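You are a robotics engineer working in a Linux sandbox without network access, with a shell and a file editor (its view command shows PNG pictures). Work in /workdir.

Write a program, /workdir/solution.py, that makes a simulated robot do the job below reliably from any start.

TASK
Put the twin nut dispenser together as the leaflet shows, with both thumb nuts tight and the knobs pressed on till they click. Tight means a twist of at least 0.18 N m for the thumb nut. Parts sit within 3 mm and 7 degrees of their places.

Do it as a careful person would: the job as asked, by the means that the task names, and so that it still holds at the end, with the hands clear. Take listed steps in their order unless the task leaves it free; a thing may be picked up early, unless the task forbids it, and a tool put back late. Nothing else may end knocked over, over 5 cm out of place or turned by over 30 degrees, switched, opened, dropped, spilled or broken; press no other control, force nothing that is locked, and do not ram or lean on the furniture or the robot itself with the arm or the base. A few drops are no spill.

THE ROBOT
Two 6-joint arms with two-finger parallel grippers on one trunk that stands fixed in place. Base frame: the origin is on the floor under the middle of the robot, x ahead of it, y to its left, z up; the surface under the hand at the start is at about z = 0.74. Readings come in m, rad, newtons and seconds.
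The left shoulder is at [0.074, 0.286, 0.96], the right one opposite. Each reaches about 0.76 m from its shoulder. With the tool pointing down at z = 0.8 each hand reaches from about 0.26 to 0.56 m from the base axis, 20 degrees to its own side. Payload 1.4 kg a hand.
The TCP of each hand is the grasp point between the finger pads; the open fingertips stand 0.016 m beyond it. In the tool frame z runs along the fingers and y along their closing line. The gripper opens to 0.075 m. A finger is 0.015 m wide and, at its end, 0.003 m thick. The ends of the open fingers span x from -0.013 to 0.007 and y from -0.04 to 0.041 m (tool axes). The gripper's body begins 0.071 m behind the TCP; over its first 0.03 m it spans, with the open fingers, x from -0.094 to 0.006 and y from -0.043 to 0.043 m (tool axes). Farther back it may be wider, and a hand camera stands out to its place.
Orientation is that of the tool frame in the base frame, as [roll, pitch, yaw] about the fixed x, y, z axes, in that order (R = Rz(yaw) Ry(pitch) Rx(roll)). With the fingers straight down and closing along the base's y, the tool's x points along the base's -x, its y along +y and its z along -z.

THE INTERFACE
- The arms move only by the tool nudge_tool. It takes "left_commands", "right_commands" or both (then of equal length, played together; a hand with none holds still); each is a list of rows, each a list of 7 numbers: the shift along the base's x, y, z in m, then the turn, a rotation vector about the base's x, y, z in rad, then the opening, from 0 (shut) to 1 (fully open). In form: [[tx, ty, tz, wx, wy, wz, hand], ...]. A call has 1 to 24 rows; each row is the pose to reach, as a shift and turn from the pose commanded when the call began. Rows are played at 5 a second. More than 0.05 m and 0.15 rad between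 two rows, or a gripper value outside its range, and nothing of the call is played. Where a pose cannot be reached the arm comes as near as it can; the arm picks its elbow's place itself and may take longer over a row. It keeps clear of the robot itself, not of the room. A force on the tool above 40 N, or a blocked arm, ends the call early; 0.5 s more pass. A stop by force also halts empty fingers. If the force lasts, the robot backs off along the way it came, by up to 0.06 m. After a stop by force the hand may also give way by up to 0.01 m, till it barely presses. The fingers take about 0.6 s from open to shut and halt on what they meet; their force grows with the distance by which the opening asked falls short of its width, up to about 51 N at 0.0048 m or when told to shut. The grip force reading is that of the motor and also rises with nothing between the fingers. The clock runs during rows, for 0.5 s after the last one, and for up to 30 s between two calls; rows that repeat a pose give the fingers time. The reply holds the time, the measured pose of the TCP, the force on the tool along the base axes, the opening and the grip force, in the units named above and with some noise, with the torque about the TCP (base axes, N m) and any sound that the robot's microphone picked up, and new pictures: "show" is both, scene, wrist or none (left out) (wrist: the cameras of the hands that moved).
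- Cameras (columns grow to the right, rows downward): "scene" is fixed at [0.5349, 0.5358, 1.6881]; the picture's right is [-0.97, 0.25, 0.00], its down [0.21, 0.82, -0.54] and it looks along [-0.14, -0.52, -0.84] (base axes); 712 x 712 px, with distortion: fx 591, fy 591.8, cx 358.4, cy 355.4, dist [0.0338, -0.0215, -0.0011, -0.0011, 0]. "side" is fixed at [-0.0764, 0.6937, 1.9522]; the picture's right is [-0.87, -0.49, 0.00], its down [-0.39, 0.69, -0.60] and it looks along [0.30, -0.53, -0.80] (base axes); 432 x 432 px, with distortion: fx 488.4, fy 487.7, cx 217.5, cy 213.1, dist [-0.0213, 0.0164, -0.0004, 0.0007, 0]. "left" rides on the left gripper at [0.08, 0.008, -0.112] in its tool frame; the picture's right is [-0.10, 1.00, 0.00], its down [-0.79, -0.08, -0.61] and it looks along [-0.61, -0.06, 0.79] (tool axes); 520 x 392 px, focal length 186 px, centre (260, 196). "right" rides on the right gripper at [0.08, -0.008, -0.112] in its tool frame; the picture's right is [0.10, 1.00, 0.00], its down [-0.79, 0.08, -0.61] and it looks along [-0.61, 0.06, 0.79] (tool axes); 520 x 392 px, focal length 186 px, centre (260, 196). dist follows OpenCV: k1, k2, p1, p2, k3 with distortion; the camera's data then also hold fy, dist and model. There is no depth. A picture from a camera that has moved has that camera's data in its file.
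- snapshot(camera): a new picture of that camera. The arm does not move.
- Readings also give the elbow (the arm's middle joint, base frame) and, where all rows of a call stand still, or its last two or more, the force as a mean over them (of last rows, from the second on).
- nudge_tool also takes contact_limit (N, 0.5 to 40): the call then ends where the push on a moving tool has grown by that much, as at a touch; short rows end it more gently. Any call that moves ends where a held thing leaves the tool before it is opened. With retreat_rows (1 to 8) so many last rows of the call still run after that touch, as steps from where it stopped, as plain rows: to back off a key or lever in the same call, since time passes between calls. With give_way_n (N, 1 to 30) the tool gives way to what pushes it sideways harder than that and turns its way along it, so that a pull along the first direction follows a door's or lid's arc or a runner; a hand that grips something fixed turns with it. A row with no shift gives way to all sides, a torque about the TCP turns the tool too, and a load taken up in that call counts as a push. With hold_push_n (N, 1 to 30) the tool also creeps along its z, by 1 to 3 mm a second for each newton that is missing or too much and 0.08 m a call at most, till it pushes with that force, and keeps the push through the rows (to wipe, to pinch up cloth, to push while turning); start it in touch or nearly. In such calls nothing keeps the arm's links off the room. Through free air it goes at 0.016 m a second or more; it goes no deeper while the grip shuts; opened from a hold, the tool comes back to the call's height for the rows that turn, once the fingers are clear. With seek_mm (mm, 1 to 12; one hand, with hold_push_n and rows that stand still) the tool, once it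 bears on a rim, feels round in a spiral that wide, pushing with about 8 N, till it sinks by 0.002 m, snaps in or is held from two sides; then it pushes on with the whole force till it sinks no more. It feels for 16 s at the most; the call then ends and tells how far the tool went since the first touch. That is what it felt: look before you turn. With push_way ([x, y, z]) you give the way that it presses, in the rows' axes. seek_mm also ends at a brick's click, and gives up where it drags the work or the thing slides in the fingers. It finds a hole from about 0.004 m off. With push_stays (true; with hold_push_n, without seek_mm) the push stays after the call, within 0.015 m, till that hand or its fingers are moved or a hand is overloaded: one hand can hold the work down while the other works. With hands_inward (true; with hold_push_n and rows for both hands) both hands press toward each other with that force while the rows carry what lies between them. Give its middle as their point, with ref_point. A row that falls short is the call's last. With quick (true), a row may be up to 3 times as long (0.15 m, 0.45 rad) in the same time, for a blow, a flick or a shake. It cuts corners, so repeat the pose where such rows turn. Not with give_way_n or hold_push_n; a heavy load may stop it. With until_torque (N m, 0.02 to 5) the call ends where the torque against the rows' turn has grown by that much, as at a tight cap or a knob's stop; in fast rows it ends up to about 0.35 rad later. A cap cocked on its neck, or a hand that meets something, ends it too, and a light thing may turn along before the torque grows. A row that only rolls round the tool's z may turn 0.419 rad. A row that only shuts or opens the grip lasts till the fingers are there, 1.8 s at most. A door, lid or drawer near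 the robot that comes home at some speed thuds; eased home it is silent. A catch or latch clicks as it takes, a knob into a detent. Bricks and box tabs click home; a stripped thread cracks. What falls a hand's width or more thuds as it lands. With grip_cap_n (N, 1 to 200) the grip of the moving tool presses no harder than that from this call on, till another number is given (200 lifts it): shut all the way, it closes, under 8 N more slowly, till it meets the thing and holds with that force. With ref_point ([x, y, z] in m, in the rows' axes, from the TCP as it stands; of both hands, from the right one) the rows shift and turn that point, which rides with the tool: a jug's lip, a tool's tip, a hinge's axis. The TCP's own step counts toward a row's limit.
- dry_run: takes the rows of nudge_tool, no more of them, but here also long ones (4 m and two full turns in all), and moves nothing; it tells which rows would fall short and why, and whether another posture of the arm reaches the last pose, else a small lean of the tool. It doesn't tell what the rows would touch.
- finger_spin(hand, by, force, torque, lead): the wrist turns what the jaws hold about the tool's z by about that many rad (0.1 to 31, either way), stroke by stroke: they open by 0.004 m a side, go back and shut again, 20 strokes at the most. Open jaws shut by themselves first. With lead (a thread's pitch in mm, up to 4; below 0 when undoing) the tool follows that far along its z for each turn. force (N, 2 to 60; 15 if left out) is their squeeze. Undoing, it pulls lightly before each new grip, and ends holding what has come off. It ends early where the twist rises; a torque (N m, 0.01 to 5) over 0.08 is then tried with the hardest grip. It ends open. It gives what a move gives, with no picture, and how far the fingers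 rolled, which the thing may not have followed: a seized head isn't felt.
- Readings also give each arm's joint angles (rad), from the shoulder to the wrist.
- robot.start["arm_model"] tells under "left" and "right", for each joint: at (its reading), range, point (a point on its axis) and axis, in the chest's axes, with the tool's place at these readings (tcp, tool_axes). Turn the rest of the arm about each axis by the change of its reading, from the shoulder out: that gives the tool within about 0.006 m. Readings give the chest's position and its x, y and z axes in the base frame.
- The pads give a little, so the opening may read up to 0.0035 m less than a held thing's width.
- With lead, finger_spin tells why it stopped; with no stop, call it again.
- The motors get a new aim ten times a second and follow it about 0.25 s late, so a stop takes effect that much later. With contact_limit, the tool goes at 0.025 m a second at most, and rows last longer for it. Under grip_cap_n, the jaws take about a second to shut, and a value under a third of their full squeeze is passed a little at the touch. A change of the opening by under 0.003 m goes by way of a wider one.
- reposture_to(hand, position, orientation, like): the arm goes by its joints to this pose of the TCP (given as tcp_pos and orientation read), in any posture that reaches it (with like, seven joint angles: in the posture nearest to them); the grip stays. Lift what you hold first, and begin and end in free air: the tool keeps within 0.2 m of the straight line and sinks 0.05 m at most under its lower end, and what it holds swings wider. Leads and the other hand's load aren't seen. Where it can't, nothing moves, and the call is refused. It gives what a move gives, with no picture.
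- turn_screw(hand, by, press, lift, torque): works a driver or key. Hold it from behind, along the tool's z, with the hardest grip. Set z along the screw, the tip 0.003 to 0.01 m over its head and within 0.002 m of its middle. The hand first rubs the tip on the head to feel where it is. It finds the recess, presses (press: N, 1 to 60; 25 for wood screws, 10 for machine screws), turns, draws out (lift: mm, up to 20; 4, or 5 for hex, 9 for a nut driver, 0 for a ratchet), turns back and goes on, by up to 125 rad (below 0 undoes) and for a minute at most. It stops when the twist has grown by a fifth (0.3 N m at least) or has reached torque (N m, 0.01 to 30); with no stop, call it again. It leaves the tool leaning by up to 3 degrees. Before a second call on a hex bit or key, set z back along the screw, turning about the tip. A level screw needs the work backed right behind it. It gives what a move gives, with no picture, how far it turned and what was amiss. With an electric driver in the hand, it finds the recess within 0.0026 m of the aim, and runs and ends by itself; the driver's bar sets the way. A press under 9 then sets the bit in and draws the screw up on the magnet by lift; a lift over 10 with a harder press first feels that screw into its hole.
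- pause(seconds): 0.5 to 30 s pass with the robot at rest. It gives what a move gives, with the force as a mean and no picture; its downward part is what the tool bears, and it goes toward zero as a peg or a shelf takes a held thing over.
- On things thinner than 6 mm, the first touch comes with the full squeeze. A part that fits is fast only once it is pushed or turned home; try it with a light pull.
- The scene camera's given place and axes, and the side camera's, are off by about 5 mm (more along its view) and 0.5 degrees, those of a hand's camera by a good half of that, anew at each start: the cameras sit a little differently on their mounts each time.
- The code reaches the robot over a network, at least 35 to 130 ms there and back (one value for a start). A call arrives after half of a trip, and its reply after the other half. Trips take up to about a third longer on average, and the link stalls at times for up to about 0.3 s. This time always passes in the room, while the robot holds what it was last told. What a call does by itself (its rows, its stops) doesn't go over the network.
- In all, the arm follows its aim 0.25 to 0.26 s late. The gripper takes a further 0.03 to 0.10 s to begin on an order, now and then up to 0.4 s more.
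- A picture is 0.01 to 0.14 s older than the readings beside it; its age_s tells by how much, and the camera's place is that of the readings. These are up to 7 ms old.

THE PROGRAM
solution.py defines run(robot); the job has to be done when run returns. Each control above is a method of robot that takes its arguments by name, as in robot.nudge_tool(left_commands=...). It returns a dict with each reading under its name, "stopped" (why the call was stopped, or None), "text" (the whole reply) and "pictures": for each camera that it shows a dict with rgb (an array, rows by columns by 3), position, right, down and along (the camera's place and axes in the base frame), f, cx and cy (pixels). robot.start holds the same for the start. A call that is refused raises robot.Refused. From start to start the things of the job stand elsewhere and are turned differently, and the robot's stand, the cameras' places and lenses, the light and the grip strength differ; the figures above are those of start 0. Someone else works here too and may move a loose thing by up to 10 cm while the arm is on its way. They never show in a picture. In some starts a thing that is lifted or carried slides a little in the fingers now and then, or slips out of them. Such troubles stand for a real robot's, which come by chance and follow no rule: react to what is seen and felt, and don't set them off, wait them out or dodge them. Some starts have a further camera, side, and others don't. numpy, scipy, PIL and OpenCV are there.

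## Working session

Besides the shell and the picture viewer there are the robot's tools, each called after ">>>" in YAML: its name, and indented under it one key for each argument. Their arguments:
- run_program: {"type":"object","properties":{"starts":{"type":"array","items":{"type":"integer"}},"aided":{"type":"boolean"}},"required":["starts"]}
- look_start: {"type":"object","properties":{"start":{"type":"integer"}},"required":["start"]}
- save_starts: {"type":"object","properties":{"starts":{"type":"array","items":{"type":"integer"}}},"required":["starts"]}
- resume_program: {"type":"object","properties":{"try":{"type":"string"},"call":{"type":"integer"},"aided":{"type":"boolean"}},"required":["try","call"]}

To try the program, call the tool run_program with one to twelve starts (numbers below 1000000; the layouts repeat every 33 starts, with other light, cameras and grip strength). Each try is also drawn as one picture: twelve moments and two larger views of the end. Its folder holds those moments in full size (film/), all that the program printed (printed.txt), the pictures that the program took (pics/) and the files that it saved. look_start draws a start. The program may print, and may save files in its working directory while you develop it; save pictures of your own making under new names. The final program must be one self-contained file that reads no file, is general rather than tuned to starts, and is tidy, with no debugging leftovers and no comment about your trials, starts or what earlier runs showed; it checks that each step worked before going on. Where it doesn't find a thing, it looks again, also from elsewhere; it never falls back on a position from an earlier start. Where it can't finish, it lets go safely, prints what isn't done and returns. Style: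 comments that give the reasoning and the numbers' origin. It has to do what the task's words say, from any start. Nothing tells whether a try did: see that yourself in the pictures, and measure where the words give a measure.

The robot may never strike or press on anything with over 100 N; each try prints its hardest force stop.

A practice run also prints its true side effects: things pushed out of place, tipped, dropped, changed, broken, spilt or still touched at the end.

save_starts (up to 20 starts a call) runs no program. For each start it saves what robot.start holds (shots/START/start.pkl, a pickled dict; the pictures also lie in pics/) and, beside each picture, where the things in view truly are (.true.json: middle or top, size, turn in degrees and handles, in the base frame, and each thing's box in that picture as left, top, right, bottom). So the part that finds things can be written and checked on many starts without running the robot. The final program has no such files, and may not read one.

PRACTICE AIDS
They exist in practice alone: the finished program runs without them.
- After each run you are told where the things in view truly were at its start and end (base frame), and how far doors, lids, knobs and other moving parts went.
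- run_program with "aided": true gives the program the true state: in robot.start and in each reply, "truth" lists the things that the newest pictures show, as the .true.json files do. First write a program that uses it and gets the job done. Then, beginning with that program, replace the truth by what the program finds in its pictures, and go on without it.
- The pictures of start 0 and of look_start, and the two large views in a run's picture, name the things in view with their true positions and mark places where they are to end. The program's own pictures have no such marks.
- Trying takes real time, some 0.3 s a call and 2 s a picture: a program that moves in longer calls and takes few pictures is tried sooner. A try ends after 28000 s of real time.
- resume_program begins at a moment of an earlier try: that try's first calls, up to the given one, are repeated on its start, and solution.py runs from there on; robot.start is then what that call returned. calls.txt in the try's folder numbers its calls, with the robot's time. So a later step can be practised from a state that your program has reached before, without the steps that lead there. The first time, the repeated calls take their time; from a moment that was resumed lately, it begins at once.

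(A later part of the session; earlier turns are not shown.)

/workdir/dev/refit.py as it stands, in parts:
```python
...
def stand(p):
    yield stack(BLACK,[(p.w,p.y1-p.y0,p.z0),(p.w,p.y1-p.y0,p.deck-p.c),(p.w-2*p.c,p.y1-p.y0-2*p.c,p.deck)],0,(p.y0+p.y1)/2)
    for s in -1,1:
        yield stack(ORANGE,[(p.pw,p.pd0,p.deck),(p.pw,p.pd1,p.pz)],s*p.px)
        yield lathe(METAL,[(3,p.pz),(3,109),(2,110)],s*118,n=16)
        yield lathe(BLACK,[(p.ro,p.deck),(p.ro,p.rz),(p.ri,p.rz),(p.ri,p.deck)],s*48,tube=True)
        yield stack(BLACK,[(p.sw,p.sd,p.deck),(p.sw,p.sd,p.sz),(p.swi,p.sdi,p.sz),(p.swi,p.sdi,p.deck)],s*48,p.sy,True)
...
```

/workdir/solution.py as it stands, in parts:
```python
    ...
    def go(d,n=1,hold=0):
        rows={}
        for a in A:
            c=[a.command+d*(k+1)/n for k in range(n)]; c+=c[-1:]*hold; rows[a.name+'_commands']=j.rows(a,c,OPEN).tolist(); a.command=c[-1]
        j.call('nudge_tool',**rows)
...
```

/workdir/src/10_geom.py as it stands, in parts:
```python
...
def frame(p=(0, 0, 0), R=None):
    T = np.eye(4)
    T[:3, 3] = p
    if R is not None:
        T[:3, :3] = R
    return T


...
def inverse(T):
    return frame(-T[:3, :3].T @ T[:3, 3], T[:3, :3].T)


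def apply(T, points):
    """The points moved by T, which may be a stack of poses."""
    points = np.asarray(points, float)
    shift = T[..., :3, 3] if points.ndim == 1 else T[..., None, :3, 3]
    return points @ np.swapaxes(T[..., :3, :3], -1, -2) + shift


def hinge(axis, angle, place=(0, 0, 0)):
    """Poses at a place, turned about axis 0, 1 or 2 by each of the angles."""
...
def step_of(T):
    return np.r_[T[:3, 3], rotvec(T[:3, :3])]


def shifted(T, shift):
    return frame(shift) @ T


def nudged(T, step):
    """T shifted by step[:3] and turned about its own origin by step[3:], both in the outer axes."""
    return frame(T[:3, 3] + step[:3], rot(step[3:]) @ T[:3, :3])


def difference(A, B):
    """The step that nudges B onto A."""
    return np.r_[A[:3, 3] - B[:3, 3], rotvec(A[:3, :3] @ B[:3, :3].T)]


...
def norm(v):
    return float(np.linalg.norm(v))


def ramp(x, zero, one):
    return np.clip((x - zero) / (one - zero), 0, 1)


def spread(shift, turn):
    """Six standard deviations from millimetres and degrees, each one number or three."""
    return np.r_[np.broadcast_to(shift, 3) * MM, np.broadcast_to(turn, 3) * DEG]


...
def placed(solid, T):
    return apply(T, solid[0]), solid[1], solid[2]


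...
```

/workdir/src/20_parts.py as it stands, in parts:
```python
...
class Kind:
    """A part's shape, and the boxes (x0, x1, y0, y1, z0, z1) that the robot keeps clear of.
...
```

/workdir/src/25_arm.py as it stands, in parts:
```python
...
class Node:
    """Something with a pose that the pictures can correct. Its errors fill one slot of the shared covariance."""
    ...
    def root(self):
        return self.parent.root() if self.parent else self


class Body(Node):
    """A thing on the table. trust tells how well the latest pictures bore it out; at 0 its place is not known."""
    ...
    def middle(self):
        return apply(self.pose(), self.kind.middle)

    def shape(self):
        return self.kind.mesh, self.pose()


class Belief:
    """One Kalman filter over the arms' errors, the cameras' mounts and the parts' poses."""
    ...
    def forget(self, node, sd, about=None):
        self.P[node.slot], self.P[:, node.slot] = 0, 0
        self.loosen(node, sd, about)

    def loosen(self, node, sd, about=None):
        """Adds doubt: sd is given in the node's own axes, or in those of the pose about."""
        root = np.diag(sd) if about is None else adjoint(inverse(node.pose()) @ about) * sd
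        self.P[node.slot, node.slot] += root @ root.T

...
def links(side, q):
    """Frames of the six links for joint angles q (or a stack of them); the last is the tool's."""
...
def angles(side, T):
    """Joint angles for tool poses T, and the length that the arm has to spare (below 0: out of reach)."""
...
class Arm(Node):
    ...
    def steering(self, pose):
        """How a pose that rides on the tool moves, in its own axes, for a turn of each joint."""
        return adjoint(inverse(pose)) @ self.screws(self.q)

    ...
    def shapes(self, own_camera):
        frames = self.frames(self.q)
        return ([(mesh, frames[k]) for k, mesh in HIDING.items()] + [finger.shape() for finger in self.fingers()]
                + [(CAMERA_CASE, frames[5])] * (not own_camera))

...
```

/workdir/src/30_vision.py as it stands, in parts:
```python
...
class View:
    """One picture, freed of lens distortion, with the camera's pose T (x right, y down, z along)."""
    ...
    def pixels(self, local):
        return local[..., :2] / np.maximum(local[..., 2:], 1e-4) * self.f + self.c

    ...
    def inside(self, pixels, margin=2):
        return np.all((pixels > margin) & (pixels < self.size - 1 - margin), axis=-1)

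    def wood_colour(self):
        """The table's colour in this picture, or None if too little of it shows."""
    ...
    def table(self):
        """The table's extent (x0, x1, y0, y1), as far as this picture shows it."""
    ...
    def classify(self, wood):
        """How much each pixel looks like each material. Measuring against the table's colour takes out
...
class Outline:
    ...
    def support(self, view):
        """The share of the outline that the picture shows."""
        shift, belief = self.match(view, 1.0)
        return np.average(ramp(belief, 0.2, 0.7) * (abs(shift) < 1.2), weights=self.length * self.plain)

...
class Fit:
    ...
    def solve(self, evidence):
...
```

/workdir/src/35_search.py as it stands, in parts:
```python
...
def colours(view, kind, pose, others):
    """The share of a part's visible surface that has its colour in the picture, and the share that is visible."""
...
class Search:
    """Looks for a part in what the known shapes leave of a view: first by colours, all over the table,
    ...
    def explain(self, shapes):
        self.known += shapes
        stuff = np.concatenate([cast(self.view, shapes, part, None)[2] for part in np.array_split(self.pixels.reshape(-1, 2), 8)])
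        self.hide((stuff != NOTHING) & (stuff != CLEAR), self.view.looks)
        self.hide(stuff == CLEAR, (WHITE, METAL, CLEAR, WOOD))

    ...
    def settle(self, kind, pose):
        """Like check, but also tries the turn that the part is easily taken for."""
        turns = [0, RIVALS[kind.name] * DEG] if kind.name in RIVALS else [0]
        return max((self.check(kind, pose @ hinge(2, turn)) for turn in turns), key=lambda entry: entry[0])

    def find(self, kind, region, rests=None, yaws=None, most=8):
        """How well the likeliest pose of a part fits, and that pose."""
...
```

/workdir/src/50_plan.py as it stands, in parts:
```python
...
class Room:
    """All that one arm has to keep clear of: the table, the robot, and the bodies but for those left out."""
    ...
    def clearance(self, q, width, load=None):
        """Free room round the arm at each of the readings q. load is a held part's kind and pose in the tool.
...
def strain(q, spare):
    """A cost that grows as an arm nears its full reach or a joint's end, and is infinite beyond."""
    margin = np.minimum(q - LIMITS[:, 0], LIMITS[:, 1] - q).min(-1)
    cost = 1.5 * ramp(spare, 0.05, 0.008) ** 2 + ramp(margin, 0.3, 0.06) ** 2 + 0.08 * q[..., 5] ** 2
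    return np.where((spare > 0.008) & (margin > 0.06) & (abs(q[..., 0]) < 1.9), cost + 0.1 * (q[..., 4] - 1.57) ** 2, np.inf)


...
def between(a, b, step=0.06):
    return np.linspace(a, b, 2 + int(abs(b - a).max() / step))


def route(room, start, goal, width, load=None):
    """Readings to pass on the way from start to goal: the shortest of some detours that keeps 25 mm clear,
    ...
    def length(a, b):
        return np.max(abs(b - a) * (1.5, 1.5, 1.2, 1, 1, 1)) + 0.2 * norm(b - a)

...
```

```bash
cd /workdir; cat > src/40_world.py <<'E'


# ------------------------------------------------------------------ the robot's picture of the room

# Large things first: what they explain of a picture is not mistaken for a smaller one.
KIT = [STAND, LEAFLET, PLATE, RED_LID, GREEN_LID, HOUSING, HOUSING, WHEEL, WHEEL, HOPPER, HOPPER, RACK, CUP, CUP,
       KNOB, KNOB, NUT, NUT]
# These run along the table, to within so many degrees.
FACING = {LEAFLET: 0, STAND: 49, RACK: 49}
# These are modelled only well enough to keep clear of them.
SCENERY = LEAFLET, RACK


class World:
    LOST, SURE = 0.22, 0.62

    def __init__(self, start):
        self.belief = Belief()
        self.arms = {name: self.belief.add(Arm(name, start), Arm.PRIOR) for name in ("left", "right")}
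        for arm in self.arms.values():
            self.drift(arm, np.inf)
        self.cameras, self.woods, self.table = {}, {}, None
        self.kit = [self.belief.add(Body(kind, np.eye(4)), np.zeros(6)) for kind in KIT]
        self.stand, self.rack = self.of(STAND)[0], self.of(RACK)[0]
        for kind, x in (GREEN_TICKET, -43), (RED_TICKET, 43):
            self.kit.append(self.belief.add(Body(kind, at(x, 0, 8), self.rack), spread((3, 1, 0.3), (2, 0.2, 1.5))))

    @property
    def bodies(self):
        """Those whose place is known."""
        return [body for body in self.kit if body.root().trust]

    def of(self, kind):
        return [body for body in self.kit if body.kind is kind]

    def missing(self, trust=0):
        return [body for body in self.kit if not body.parent and body.trust <= trust]

    def drift(self, arm, way):
        """After the tool has gone this way (m), less is known of its wobble."""
        kept = np.exp(-way / 0.15)
        slot = slice(arm.slot.start + 15, arm.slot.stop)
        P = self.belief.P
        P[slot] *= kept
        P[:, slot] *= kept
        P[slot, slot] += np.diag(Arm.WOBBLE ** 2 * (1 - kept ** 2))
        arm.errors[15:] *= kept

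    def read(self, reply):
        for arm in self.arms.values():
            before = arm.told
            arm.read(reply)
            step = difference(arm.told, before)
            self.drift(arm, norm(step[:3]) + 0.2 * norm(step[3:]))

    def lay(self, body, pose, shift, turn):
        """The body lies on the table at about this pose (mm, degrees)."""
        body.parent, body.local = None, pose
        self.belief.forget(body, spread((shift, shift, 0.2), (0.1, 0.1, turn)), frame(body.middle()))

    def stir(self, body, size=1.0):
        """The body may have slid: between the pads, in its seat or on the table."""
        if isinstance(body.parent, Arm):
            self.belief.loosen(body, size * spread((5, 1, 5), (2, 9, 3)), body.parent.pose())
        elif body.parent:
            self.belief.loosen(body, size * spread(3.5, 4))
        else:
            turn = min(10, 0.4 / body.kind.radius)
            self.belief.loosen(body, size * spread((8, 8, 0), (0, 0, turn)), frame(body.middle()))

    def view(self, name, picture):
        view, arm = View(picture), self.arms.get(name)
        if name not in self.cameras:
            # How far the cameras sit from their told places is given with the robot's description.
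            mount = Node(inverse(arm.told) @ view.T, arm) if arm else Node(view.T)
            self.cameras[name] = self.belief.add(mount, spread(2.7, 0.3) if arm else spread((5, 5, 9), 0.5))
        view.camera = self.cameras[name]
        view.T = view.camera.pose()
        view.blockers = [TRUNK_SHAPE] + [shape for other in self.arms.values() for shape in other.shapes(other is arm)]
        wood = view.wood_colour()
        if wood is not None:
            self.woods[name] = wood
        view.classify(self.woods.get(name, np.array([165, 153, 122])))
        return view

    def fit(self, view, fingers=False):
        """Fits the bodies to a view. Gives, for each that it should show, how well it bears the body out and how
        much that counts."""
        shown = [body for body in self.bodies if self.in_view(view, body)]
        fitted, blockers = [body for body in shown if body.kind not in SCENERY], view.blockers
        if fingers:
            meshes = [kind.mesh for kind in FINGERS]
            view.blockers = [s for s in blockers if s[0] not in meshes or norm(s[1][:3, 3] - view.T[:3, 3]) > 0.17]
            fitted += view.camera.parent.fingers()
        fit = Fit(self.belief, view, fitted, [body for body in shown if body not in fitted])
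        view.blockers, seen, weight = blockers, {}, {}
        for body in [body for body in shown if body in fit.support]:
            colour, visible = colours(view, body.kind, body.pose(), [b.shape() for b in shown if b is not body])
            if visible > 0.25:
                seen[body] = fit.support[body] * ramp(colour, 0.1, 0.45)
                weight[body] = 0.6 * ramp(visible, 0.3, 0.8) * ramp(fit.length[body], 0, 120)
        return seen, weight

    def absorb(self, name, picture, watched=(), fingers=False):
        """Takes in a picture. The watched bodies are sought farther off if they do not fit where they were."""
        view = self.view(name, picture)
        seen, weight = self.fit(view, fingers)
        slid = [body for body in watched if seen.get(body, 1) < 0.6]
        for body in slid:
            self.stir(body)
        if slid:
            seen, weight = self.fit(view, fingers)
        # A picture that fits nothing may be at fault itself.
        if any(quality > Fit.GOOD and body.root() is not view.camera.root() for body, quality in seen.items()):
            for body in seen:
                judged = self.rack if body.parent is self.rack else body
                if judged.trust and not judged.parent:
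                    judged.trust += weight[body] * (seen[body] - judged.trust) * (1 if judged is body else 0.5)
                    judged.trust *= judged.trust > self.LOST
        return view, seen

    @staticmethod
    def in_view(view, body):
        local = apply(inverse(view.T), body.middle())
        size = view.f * body.kind.radius / max(local[2], 0.02)
        return local[2] > -body.kind.radius and size > 6 and view.inside(view.pixels(local), -1.5 * size - 15)

    def with_load(self, body):
        """One shape for a body and all that it carries."""
        parts = [(b.kind, inverse(body.pose()) @ b.pose()) for b in self.kit if b.root() is body]
        if len(parts) == 1:
            return body.kind
        return Kind(body.kind.name, [placed(solid, frame(T[:3, 3] / MM, T[:3, :3])) for kind, T in parts for solid in kind.solids])

    def refit(self, view, bodies):
        fitted = [body for body in self.bodies if body.root() in bodies and body.kind not in SCENERY]
        if fitted:
            Fit(self.belief, view, fitted, [body for body in self.bodies if body not in fitted])

    def review(self, view, body):
        """Turns a body on the table if a close view shows that it was taken for its rival. Tells whether it did."""
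        if body.kind.name not in RIVALS or body.parent:
            return False
        quality, pose = Search(view, self.table, [b.shape() for b in self.bodies if b is not body]).settle(body.kind, body.pose())
        wrong = quality > Fit.GOOD and norm(difference(pose, body.pose())[3:]) > 1
        if wrong:
            self.lay(body, pose, 3, 3)
            self.refit(view, [body])
        return wrong

    def discover(self, view, least):
        """Places the missing bodies that fit the view at least so well, and doubtful ones that fit better elsewhere."""
        if self.table is None:
            self.table = view.table()
        search, found = None, []
        for body in self.missing(self.SURE):
            if body is not self.stand and not self.stand.trust:
                break
            if body.trust and body.kind in (STAND, LEAFLET):
                continue
            search = search or Search(view, self.table, [b.shape() for b in self.bodies])
            kind, region, limit = self.with_load(body), self.table.copy(), FACING.get(body.kind)
            yaws = None if limit is None else (np.arange(-limit, limit + 1, 7) - 90) * DEG
            x, y = self.stand.pose()[:2, 3]
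            if kind is LEAFLET:
                # It stands behind the stand. Its white is that of the wall, so only the wood round it places it.
                quality, pose = Search(view, (-9, 9, -9, 9), search.known).find(
                    kind, (x + 0.06, x + 0.25, y - 0.25, y + 0.25), yaws=yaws, most=1)
            else:
                # Farther along the table lies somebody else's work.
                region[2:] = np.clip(region[2:], y - 0.7, y + 0.7) if self.stand.trust else region[2:]
                quality, pose = search.find(kind, region, yaws=yaws)
            # These three have colours and sizes that nothing else has.
            quality = np.sqrt(quality) if body.kind in FACING else quality
            if quality > max(least, body.trust + 0.2):
                self.lay(body, pose, 12, 6 if kind.period else 0)
                body.trust = quality
                found.append(body)
                search.explain([(kind.mesh, pose)])
        self.refit(view, found)
E
cat > src/60_motion.py <<'E'


# ------------------------------------------------------------------ moving

SUBSETS = [np.flatnonzero([k >> j & 1 for j in range(6)]) for k in range(1, 64)]


def row_lengths(arm, q, shift, turn):
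    """The tool's steps between readings q, in rows that may shift and turn by so much."""
    tools = links(arm.side, q)[5]
    shifts = np.linalg.norm(np.diff(tools[:, :3, 3], axis=0), axis=1)
    turns = Rotation.from_matrix(tools[1:, :3, :3] @ tools[:-1, :3, :3].transpose(0, 2, 1)).magnitude()
    return np.maximum(shifts / shift, turns / turn)


class Trouble(Exception):
    """A step did not work out."""


class Mover:
    """Moves the arms through readings, and keeps the world's picture up to date."""

    def __init__(self, robot, world):
        self.robot, self.world = robot, world
        self.reply, self.pictures, self.heard = robot.start, dict(robot.start["pictures"]), ""

    def send(self, commands, openings, **options):
        """One call that plays joint commands and openings, both given arm by arm."""
        rows = {arm.name + "_commands": self.rows(arm, commands[arm], openings[arm]).tolist() for arm in commands}
        self.reply = self.robot.nudge_tool(**rows, **options)
        self.world.read(self.reply)
        self.pictures = dict(self.reply.get("pictures") or {})
        self.heard += str(self.reply.get("heard", ""))
        for arm in commands:
            arm.command, arm.opening = commands[arm][-1], openings[arm][-1]
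        if self.reply["stopped"]:
            # A stop makes the measured pose the commanded one.
            for arm in commands:
                arm.command = arm.q.copy()
                arm.doubt = [P + np.diag([band ** 2, 0]) for P, band in zip(arm.doubt, BAND)]
            raise Trouble(self.reply["stopped"])

    @staticmethod
    def rows(arm, commands, openings):
        tools = links(arm.side, np.vstack([arm.command, *commands]))[5]
        steps = np.array([difference(T, tools[0]) for T in tools])
        for before, step in zip(steps, steps[1:]):
            # Past half a turn, the rotation vector has to grow on instead of flipping over.
            if before[3:] @ step[3:] < -4:
                step[3:] *= 1 - 2 * np.pi / norm(step[3:])
        return np.c_[steps[1:], np.clip(np.asarray(openings) / OPEN, 0, 1)]

    def play(self, arm, commands, openings=None, show="none", **options):
        """Plays joint commands, in as many calls as they need."""
        scale = 3 if options.get("quick") else 1
        openings = np.broadcast_to(arm.opening if openings is None else openings, len(commands))
        commands = np.vstack([arm.command, *commands])
        parts = np.ceil(row_lengths(arm, commands, 0.048 * scale, 0.146 * scale) + 1e-9).astype(int)
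        commands = np.vstack([np.linspace(a, b, n + 1)[1:] for a, b, n in zip(commands, commands[1:], parts)])
        openings = np.repeat(openings, parts)
        while len(commands):
            # Rotation vectors lie the farther apart the longer they are.
            turns = self.rows(arm, commands[:24], openings[:24])[:, 3:6]
            long = np.linalg.norm(np.diff(turns, axis=0), axis=1) > 0.149 * scale
            count = long.argmax() + 1 if long.any() else len(turns)
            if 8 < count < len(commands) < count + 3:
                count -= 3
            self.send({arm: commands[:count]}, {arm: openings[:count]}, show=show if count == len(commands) else "none", **options)
            commands, openings = commands[count:], openings[count:]

    @staticmethod
    def paced(arm, stations, speed):
        """Readings row by row along straight lines between the stations; speed is a share of the most allowed."""
        fine = np.vstack([between(a, b, 0.02) for a, b in zip(stations, stations[1:])])
        steps = np.maximum(row_lengths(arm, fine, 0.036, 0.105), abs(np.diff(fine, axis=0)).max(1) / 0.16)
        time = np.r_[0, np.cumsum(steps / speed + 1e-9)]
        # The first and the last row are the shorter, to ease the arm in and out.
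        count = int(np.ceil(time[-1] + (time[-1] > 1.5)))
        weights = np.ones(count)
        weights[[0, -1]] = 0.5 if count > 2 else 1
        ticks = np.cumsum(weights) / weights.sum() * time[-1]
        return np.array([np.interp(ticks, time, joint) for joint in fine.T]).T

    @staticmethod
    def led(arm, path):
        """Commands for a path of readings: each joint's leads by its friction, in the way that it has to go."""
        commands, place = [], arm.q.copy()
        for q in path:
            moving = abs(q - place) > 1.5e-3
            commands.append(np.where(moving, q + np.sign(q - place) * arm.band, place) + arm.sag)
            place = np.where(moving, q, place)
        return np.array(commands)

    @staticmethod
    def learn(arm, ways):
        """A joint that came to rest in free air, going one way, shows its sag plus or minus its friction."""
        for j in np.flatnonzero(ways):
            h = np.array([1, ways[j]])
            P = arm.doubt[j] + np.diag([(0.12 * BAND[j]) ** 2, (0.08 * BAND[j]) ** 2])
            gain = P @ h / (h @ P @ h + SCATTER[j] ** 2)
            miss = np.clip(arm.command[j] - arm.q[j] - arm.sag[j] - ways[j] * arm.band[j], -2 * BAND[j], 2 * BAND[j])
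            arm.sag[j] += gain[0] * miss
            arm.band[j] = np.clip(arm.band[j] + gain[1] * miss, 0.5 * BAND[j], 1.8 * BAND[j])
            arm.doubt[j] = P - np.outer(gain, h @ P)

    def follow(self, arm, stations, speed=1.0, free=True, **options):
        path = np.vstack([arm.q, self.paced(arm, [arm.q, *stations], speed)])
        self.play(arm, self.led(arm, path[1:]), **options)
        last = path[-1] - path[-2]
        self.learn(arm, free * np.sign(last) * (abs(last) > 1.5e-3))

    def line(self, arm, *goals, speed=0.4, **options):
        """Takes the tool straight through true poses."""
        poses = [nudged(a, difference(b, a) * t) for a, b in zip([arm.pose(), *goals], goals) for t in np.linspace(0.2, 1, 5)]
        self.follow(arm, np.clip(arm.solve(np.array(poses))[0], *(LIMITS + (0.02, -0.02)).T), speed, **options)

    def steer(self, arm, goal, held, slack, stroke=None, gap=0.0, tries=4):
        """Takes a pose that rides on the tool (held) to within slack of a goal; tells how far from it that was.

        A joint that moves stops a little off its aim, so only those joints move that mend more than they spoil.
        With a stroke (joint turns), it is the end of that stroke that counts, and the pose waits a gap above it."""
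        first = None
        for _ in range(tries):
            pose = arm.pose() @ held
            J, M = arm.steering(pose), np.eye(6)
            if stroke is not None:
                M[:, 2] = -(J @ stroke) / (J @ stroke)[2]
                M[2, 2] = 1
            miss = M @ step_of(inverse(goal) @ pose) - (0, 0, gap, 0, 0, 0)
            first = norm(miss[:3]) if first is None else first
            miss, J = miss / slack, M @ J / slack[:, None]
            best, change = miss @ miss - 0.5, np.zeros(6)
            for joints in SUBSETS:
                A = J[:, joints]
                turn = np.linalg.solve(A.T @ A + np.eye(len(joints)) * 60, -A.T @ miss)
                cost = np.sum((miss + A @ turn) ** 2) + np.sum((A * SCATTER[joints]) ** 2) + 60 * turn @ turn
                if cost < best:
                    best, change = cost, turn @ np.eye(6)[joints]
            if miss @ miss < 1.5 or abs(change).max() < 1.5e-3:
                break
            self.follow(arm, [arm.q + change], 0.3)
        return first

    def travel(self, arm, goal, opening=None, **options):
        """Takes the tool to a true pose, round all that stands in the way."""
        load = (arm.held.kind, arm.held.local) if arm.held else None
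        stations, lack = route(Room(self.world, arm), arm.q, arm.solve(goal)[0], max(arm.width, opening or 0), load)
        if lack > 0.012:
            raise Trouble("no free way for the %s arm" % arm.name)
        self.follow(arm, stations, openings=opening, **options)

    def withdraw(self, arm, distance=0.045, **options):
        """Takes the open fingers away from what they held, along the clearest line."""
        T, room = arm.pose(), Room(self.world, arm)
        ways = [way / norm(way) for way in (EZ, EZ - T[:3, 2], -T[:3, 2], 0.01 * EZ - T[:3, 2] * (1, 1, 0))]

        def worth(way):
            q, spare = arm.solve(np.array([shifted(T, t * distance * way) for t in (0.2, 0.4, 0.7, 1)]))
            return np.minimum(room.clearance(q, arm.width), 0.01).sum() - 0.02 * min(strain(q, spare).max() / 4, 1)

        self.line(arm, shifted(T, distance * max(ways, key=worth)), speed=0.5, **options)

    def both(self, goals, **options):
        """Takes the two empty hands straight to their goals, high over the table."""
        ends = {arm: angles(arm.side, goal)[0] for arm, goal in zip(self.world.arms.values(), goals)}
        count = max(len(self.paced(arm, [arm.q, q], 1)) for arm, q in ends.items())
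        commands = {arm: self.led(arm, np.linspace(arm.q, q, count + 1)[1:]) for arm, q in ends.items()}
        for rows in np.array_split(np.arange(count), 1 + count // 22):
            self.send({arm: commands[arm][rows] for arm in ends}, {arm: [OPEN] * len(rows) for arm in ends},
                      **(options if rows[-1] == count - 1 else {"show": "none"}))

    def fingers(self, arm, opening, **options):
        self.play(arm, [arm.command], opening, **options)
E
cat > src/65_eyes.py <<'E'


# ------------------------------------------------------------------ looking

def polar(arm, azimuth, radius, height, tilt):
    """A tool pose in front of an arm's foot; the azimuth (degrees) counts away from the other arm."""
    return (frame(arm.foot * (1, 1, 0)) @ hinge(2, -arm.side * azimuth * DEG) @ frame((radius, 0, height))
            @ hinge(1, -tilt * DEG) @ DOWN)


# From these poses the hands' cameras cover the table, and pass 0.1 m above the tallest part.
SURVEY = [(-45, 0.30, 1.0, 0), (-15, 0.36, 1.02, 12), (10, 0.24, 0.98, -5), (30, 0.36, 1.02, 12), (60, 0.30, 1.0, 0)]
PARK = 35, 0.2, 1.05, 10


class Eyes(Mover):
    def look(self, camera, *watched, fingers=False):
        """Takes in the last reply's picture from this camera, or else a new one."""
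        picture = self.pictures.pop(camera, None) or self.robot.snapshot(camera=camera)["pictures"][camera]
        self.view, seen = self.world.absorb(camera, picture, watched, fingers)
        return seen

    def park(self, *arms):
        for arm in arms:
            if norm(arm.pose()[:3, 3] - polar(arm, *PARK)[:3, 3]) > 0.05:
                self.travel(arm, polar(arm, *PARK))

    def use(self, arm):
        """Gets the other arm out of the way."""
        self.park(*[other for other in self.world.arms.values() if other is not arm])

    def overview(self, least):
        """Searches the pictures of the fixed cameras."""
        for camera in "scene", "side":
            if camera in self.robot.start["pictures"]:
                self.look(camera)
                self.world.discover(self.view, least)

    def tour(self, least, done=lambda: False):
        """Searches the table with both hands' cameras."""
        arms = self.world.arms
        for poses in zip(SURVEY, SURVEY[::-1]):
            if not done():
                self.both([polar(arm, *pose) for arm, pose in zip(arms.values(), poses)], show="wrist")
                for name in arms:
                    self.look(name, fingers=True)
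                    self.world.discover(self.view, least)

    def inspect(self, point, least):
        """Searches round a point of the table from close by."""
        arm = min(self.world.arms.values(), key=lambda a: norm((point - a.foot)[:2]))
        x, y, _ = point - arm.foot
        self.use(arm)
        # The camera looks 37 degrees ahead of the fingers.
        pose = polar(arm, np.clip(-arm.side * np.arctan2(y, x) / DEG, -80, 80), np.clip(np.hypot(x, y) - 0.12, 0.2, 0.44), 0.94, 0)
        room = Room(self.world, arm)
        for rise in 0, 0.05, 0.1:
            if room.clearance(arm.solve(shifted(pose, rise * EZ)[None])[0], OPEN)[0] > 0.03:
                self.travel(arm, shifted(pose, rise * EZ), OPEN, show="wrist")
                self.look(arm.name)
                self.world.discover(self.view, least)
                break

    def survey(self):
        """The first look round: it finds the kit, and shows how the arms and cameras differ from their readings."""
        world = self.world
        self.overview(0.55)
        for name in world.arms:
            self.look(name, fingers=True)
        self.both([polar(arm, *PARK) for arm in world.arms.values()], show="scene")
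        self.overview(0.55)
        self.tour(0.55)
        for body in world.missing(world.SURE):
            if 0 < body.trust <= world.SURE and body.kind not in SCENERY:
                self.inspect(body.middle(), 0.55)
        self.locate(world.missing())

    def locate(self, bodies):
        """Looks until these bodies are found: where they were last, from the fixed cameras, then all over."""
        world = self.world

        def lost():
            return [body.root() for body in bodies if not body.root().trust]

        for least in 0.55, 0.42, 0.3:
            for body in lost():
                if body in lost() and body.middle()[2] > TABLE / 2:
                    self.inspect(body.middle(), least)
            if lost():
                self.park(*world.arms.values())
                self.overview(least)
                self.tour(least, lambda: not lost())
        if [body for body in lost() if body.kind is not LEAFLET]:
            raise Trouble("cannot find the " + lost()[0].kind.name)
E
```

```text
(no output)
```

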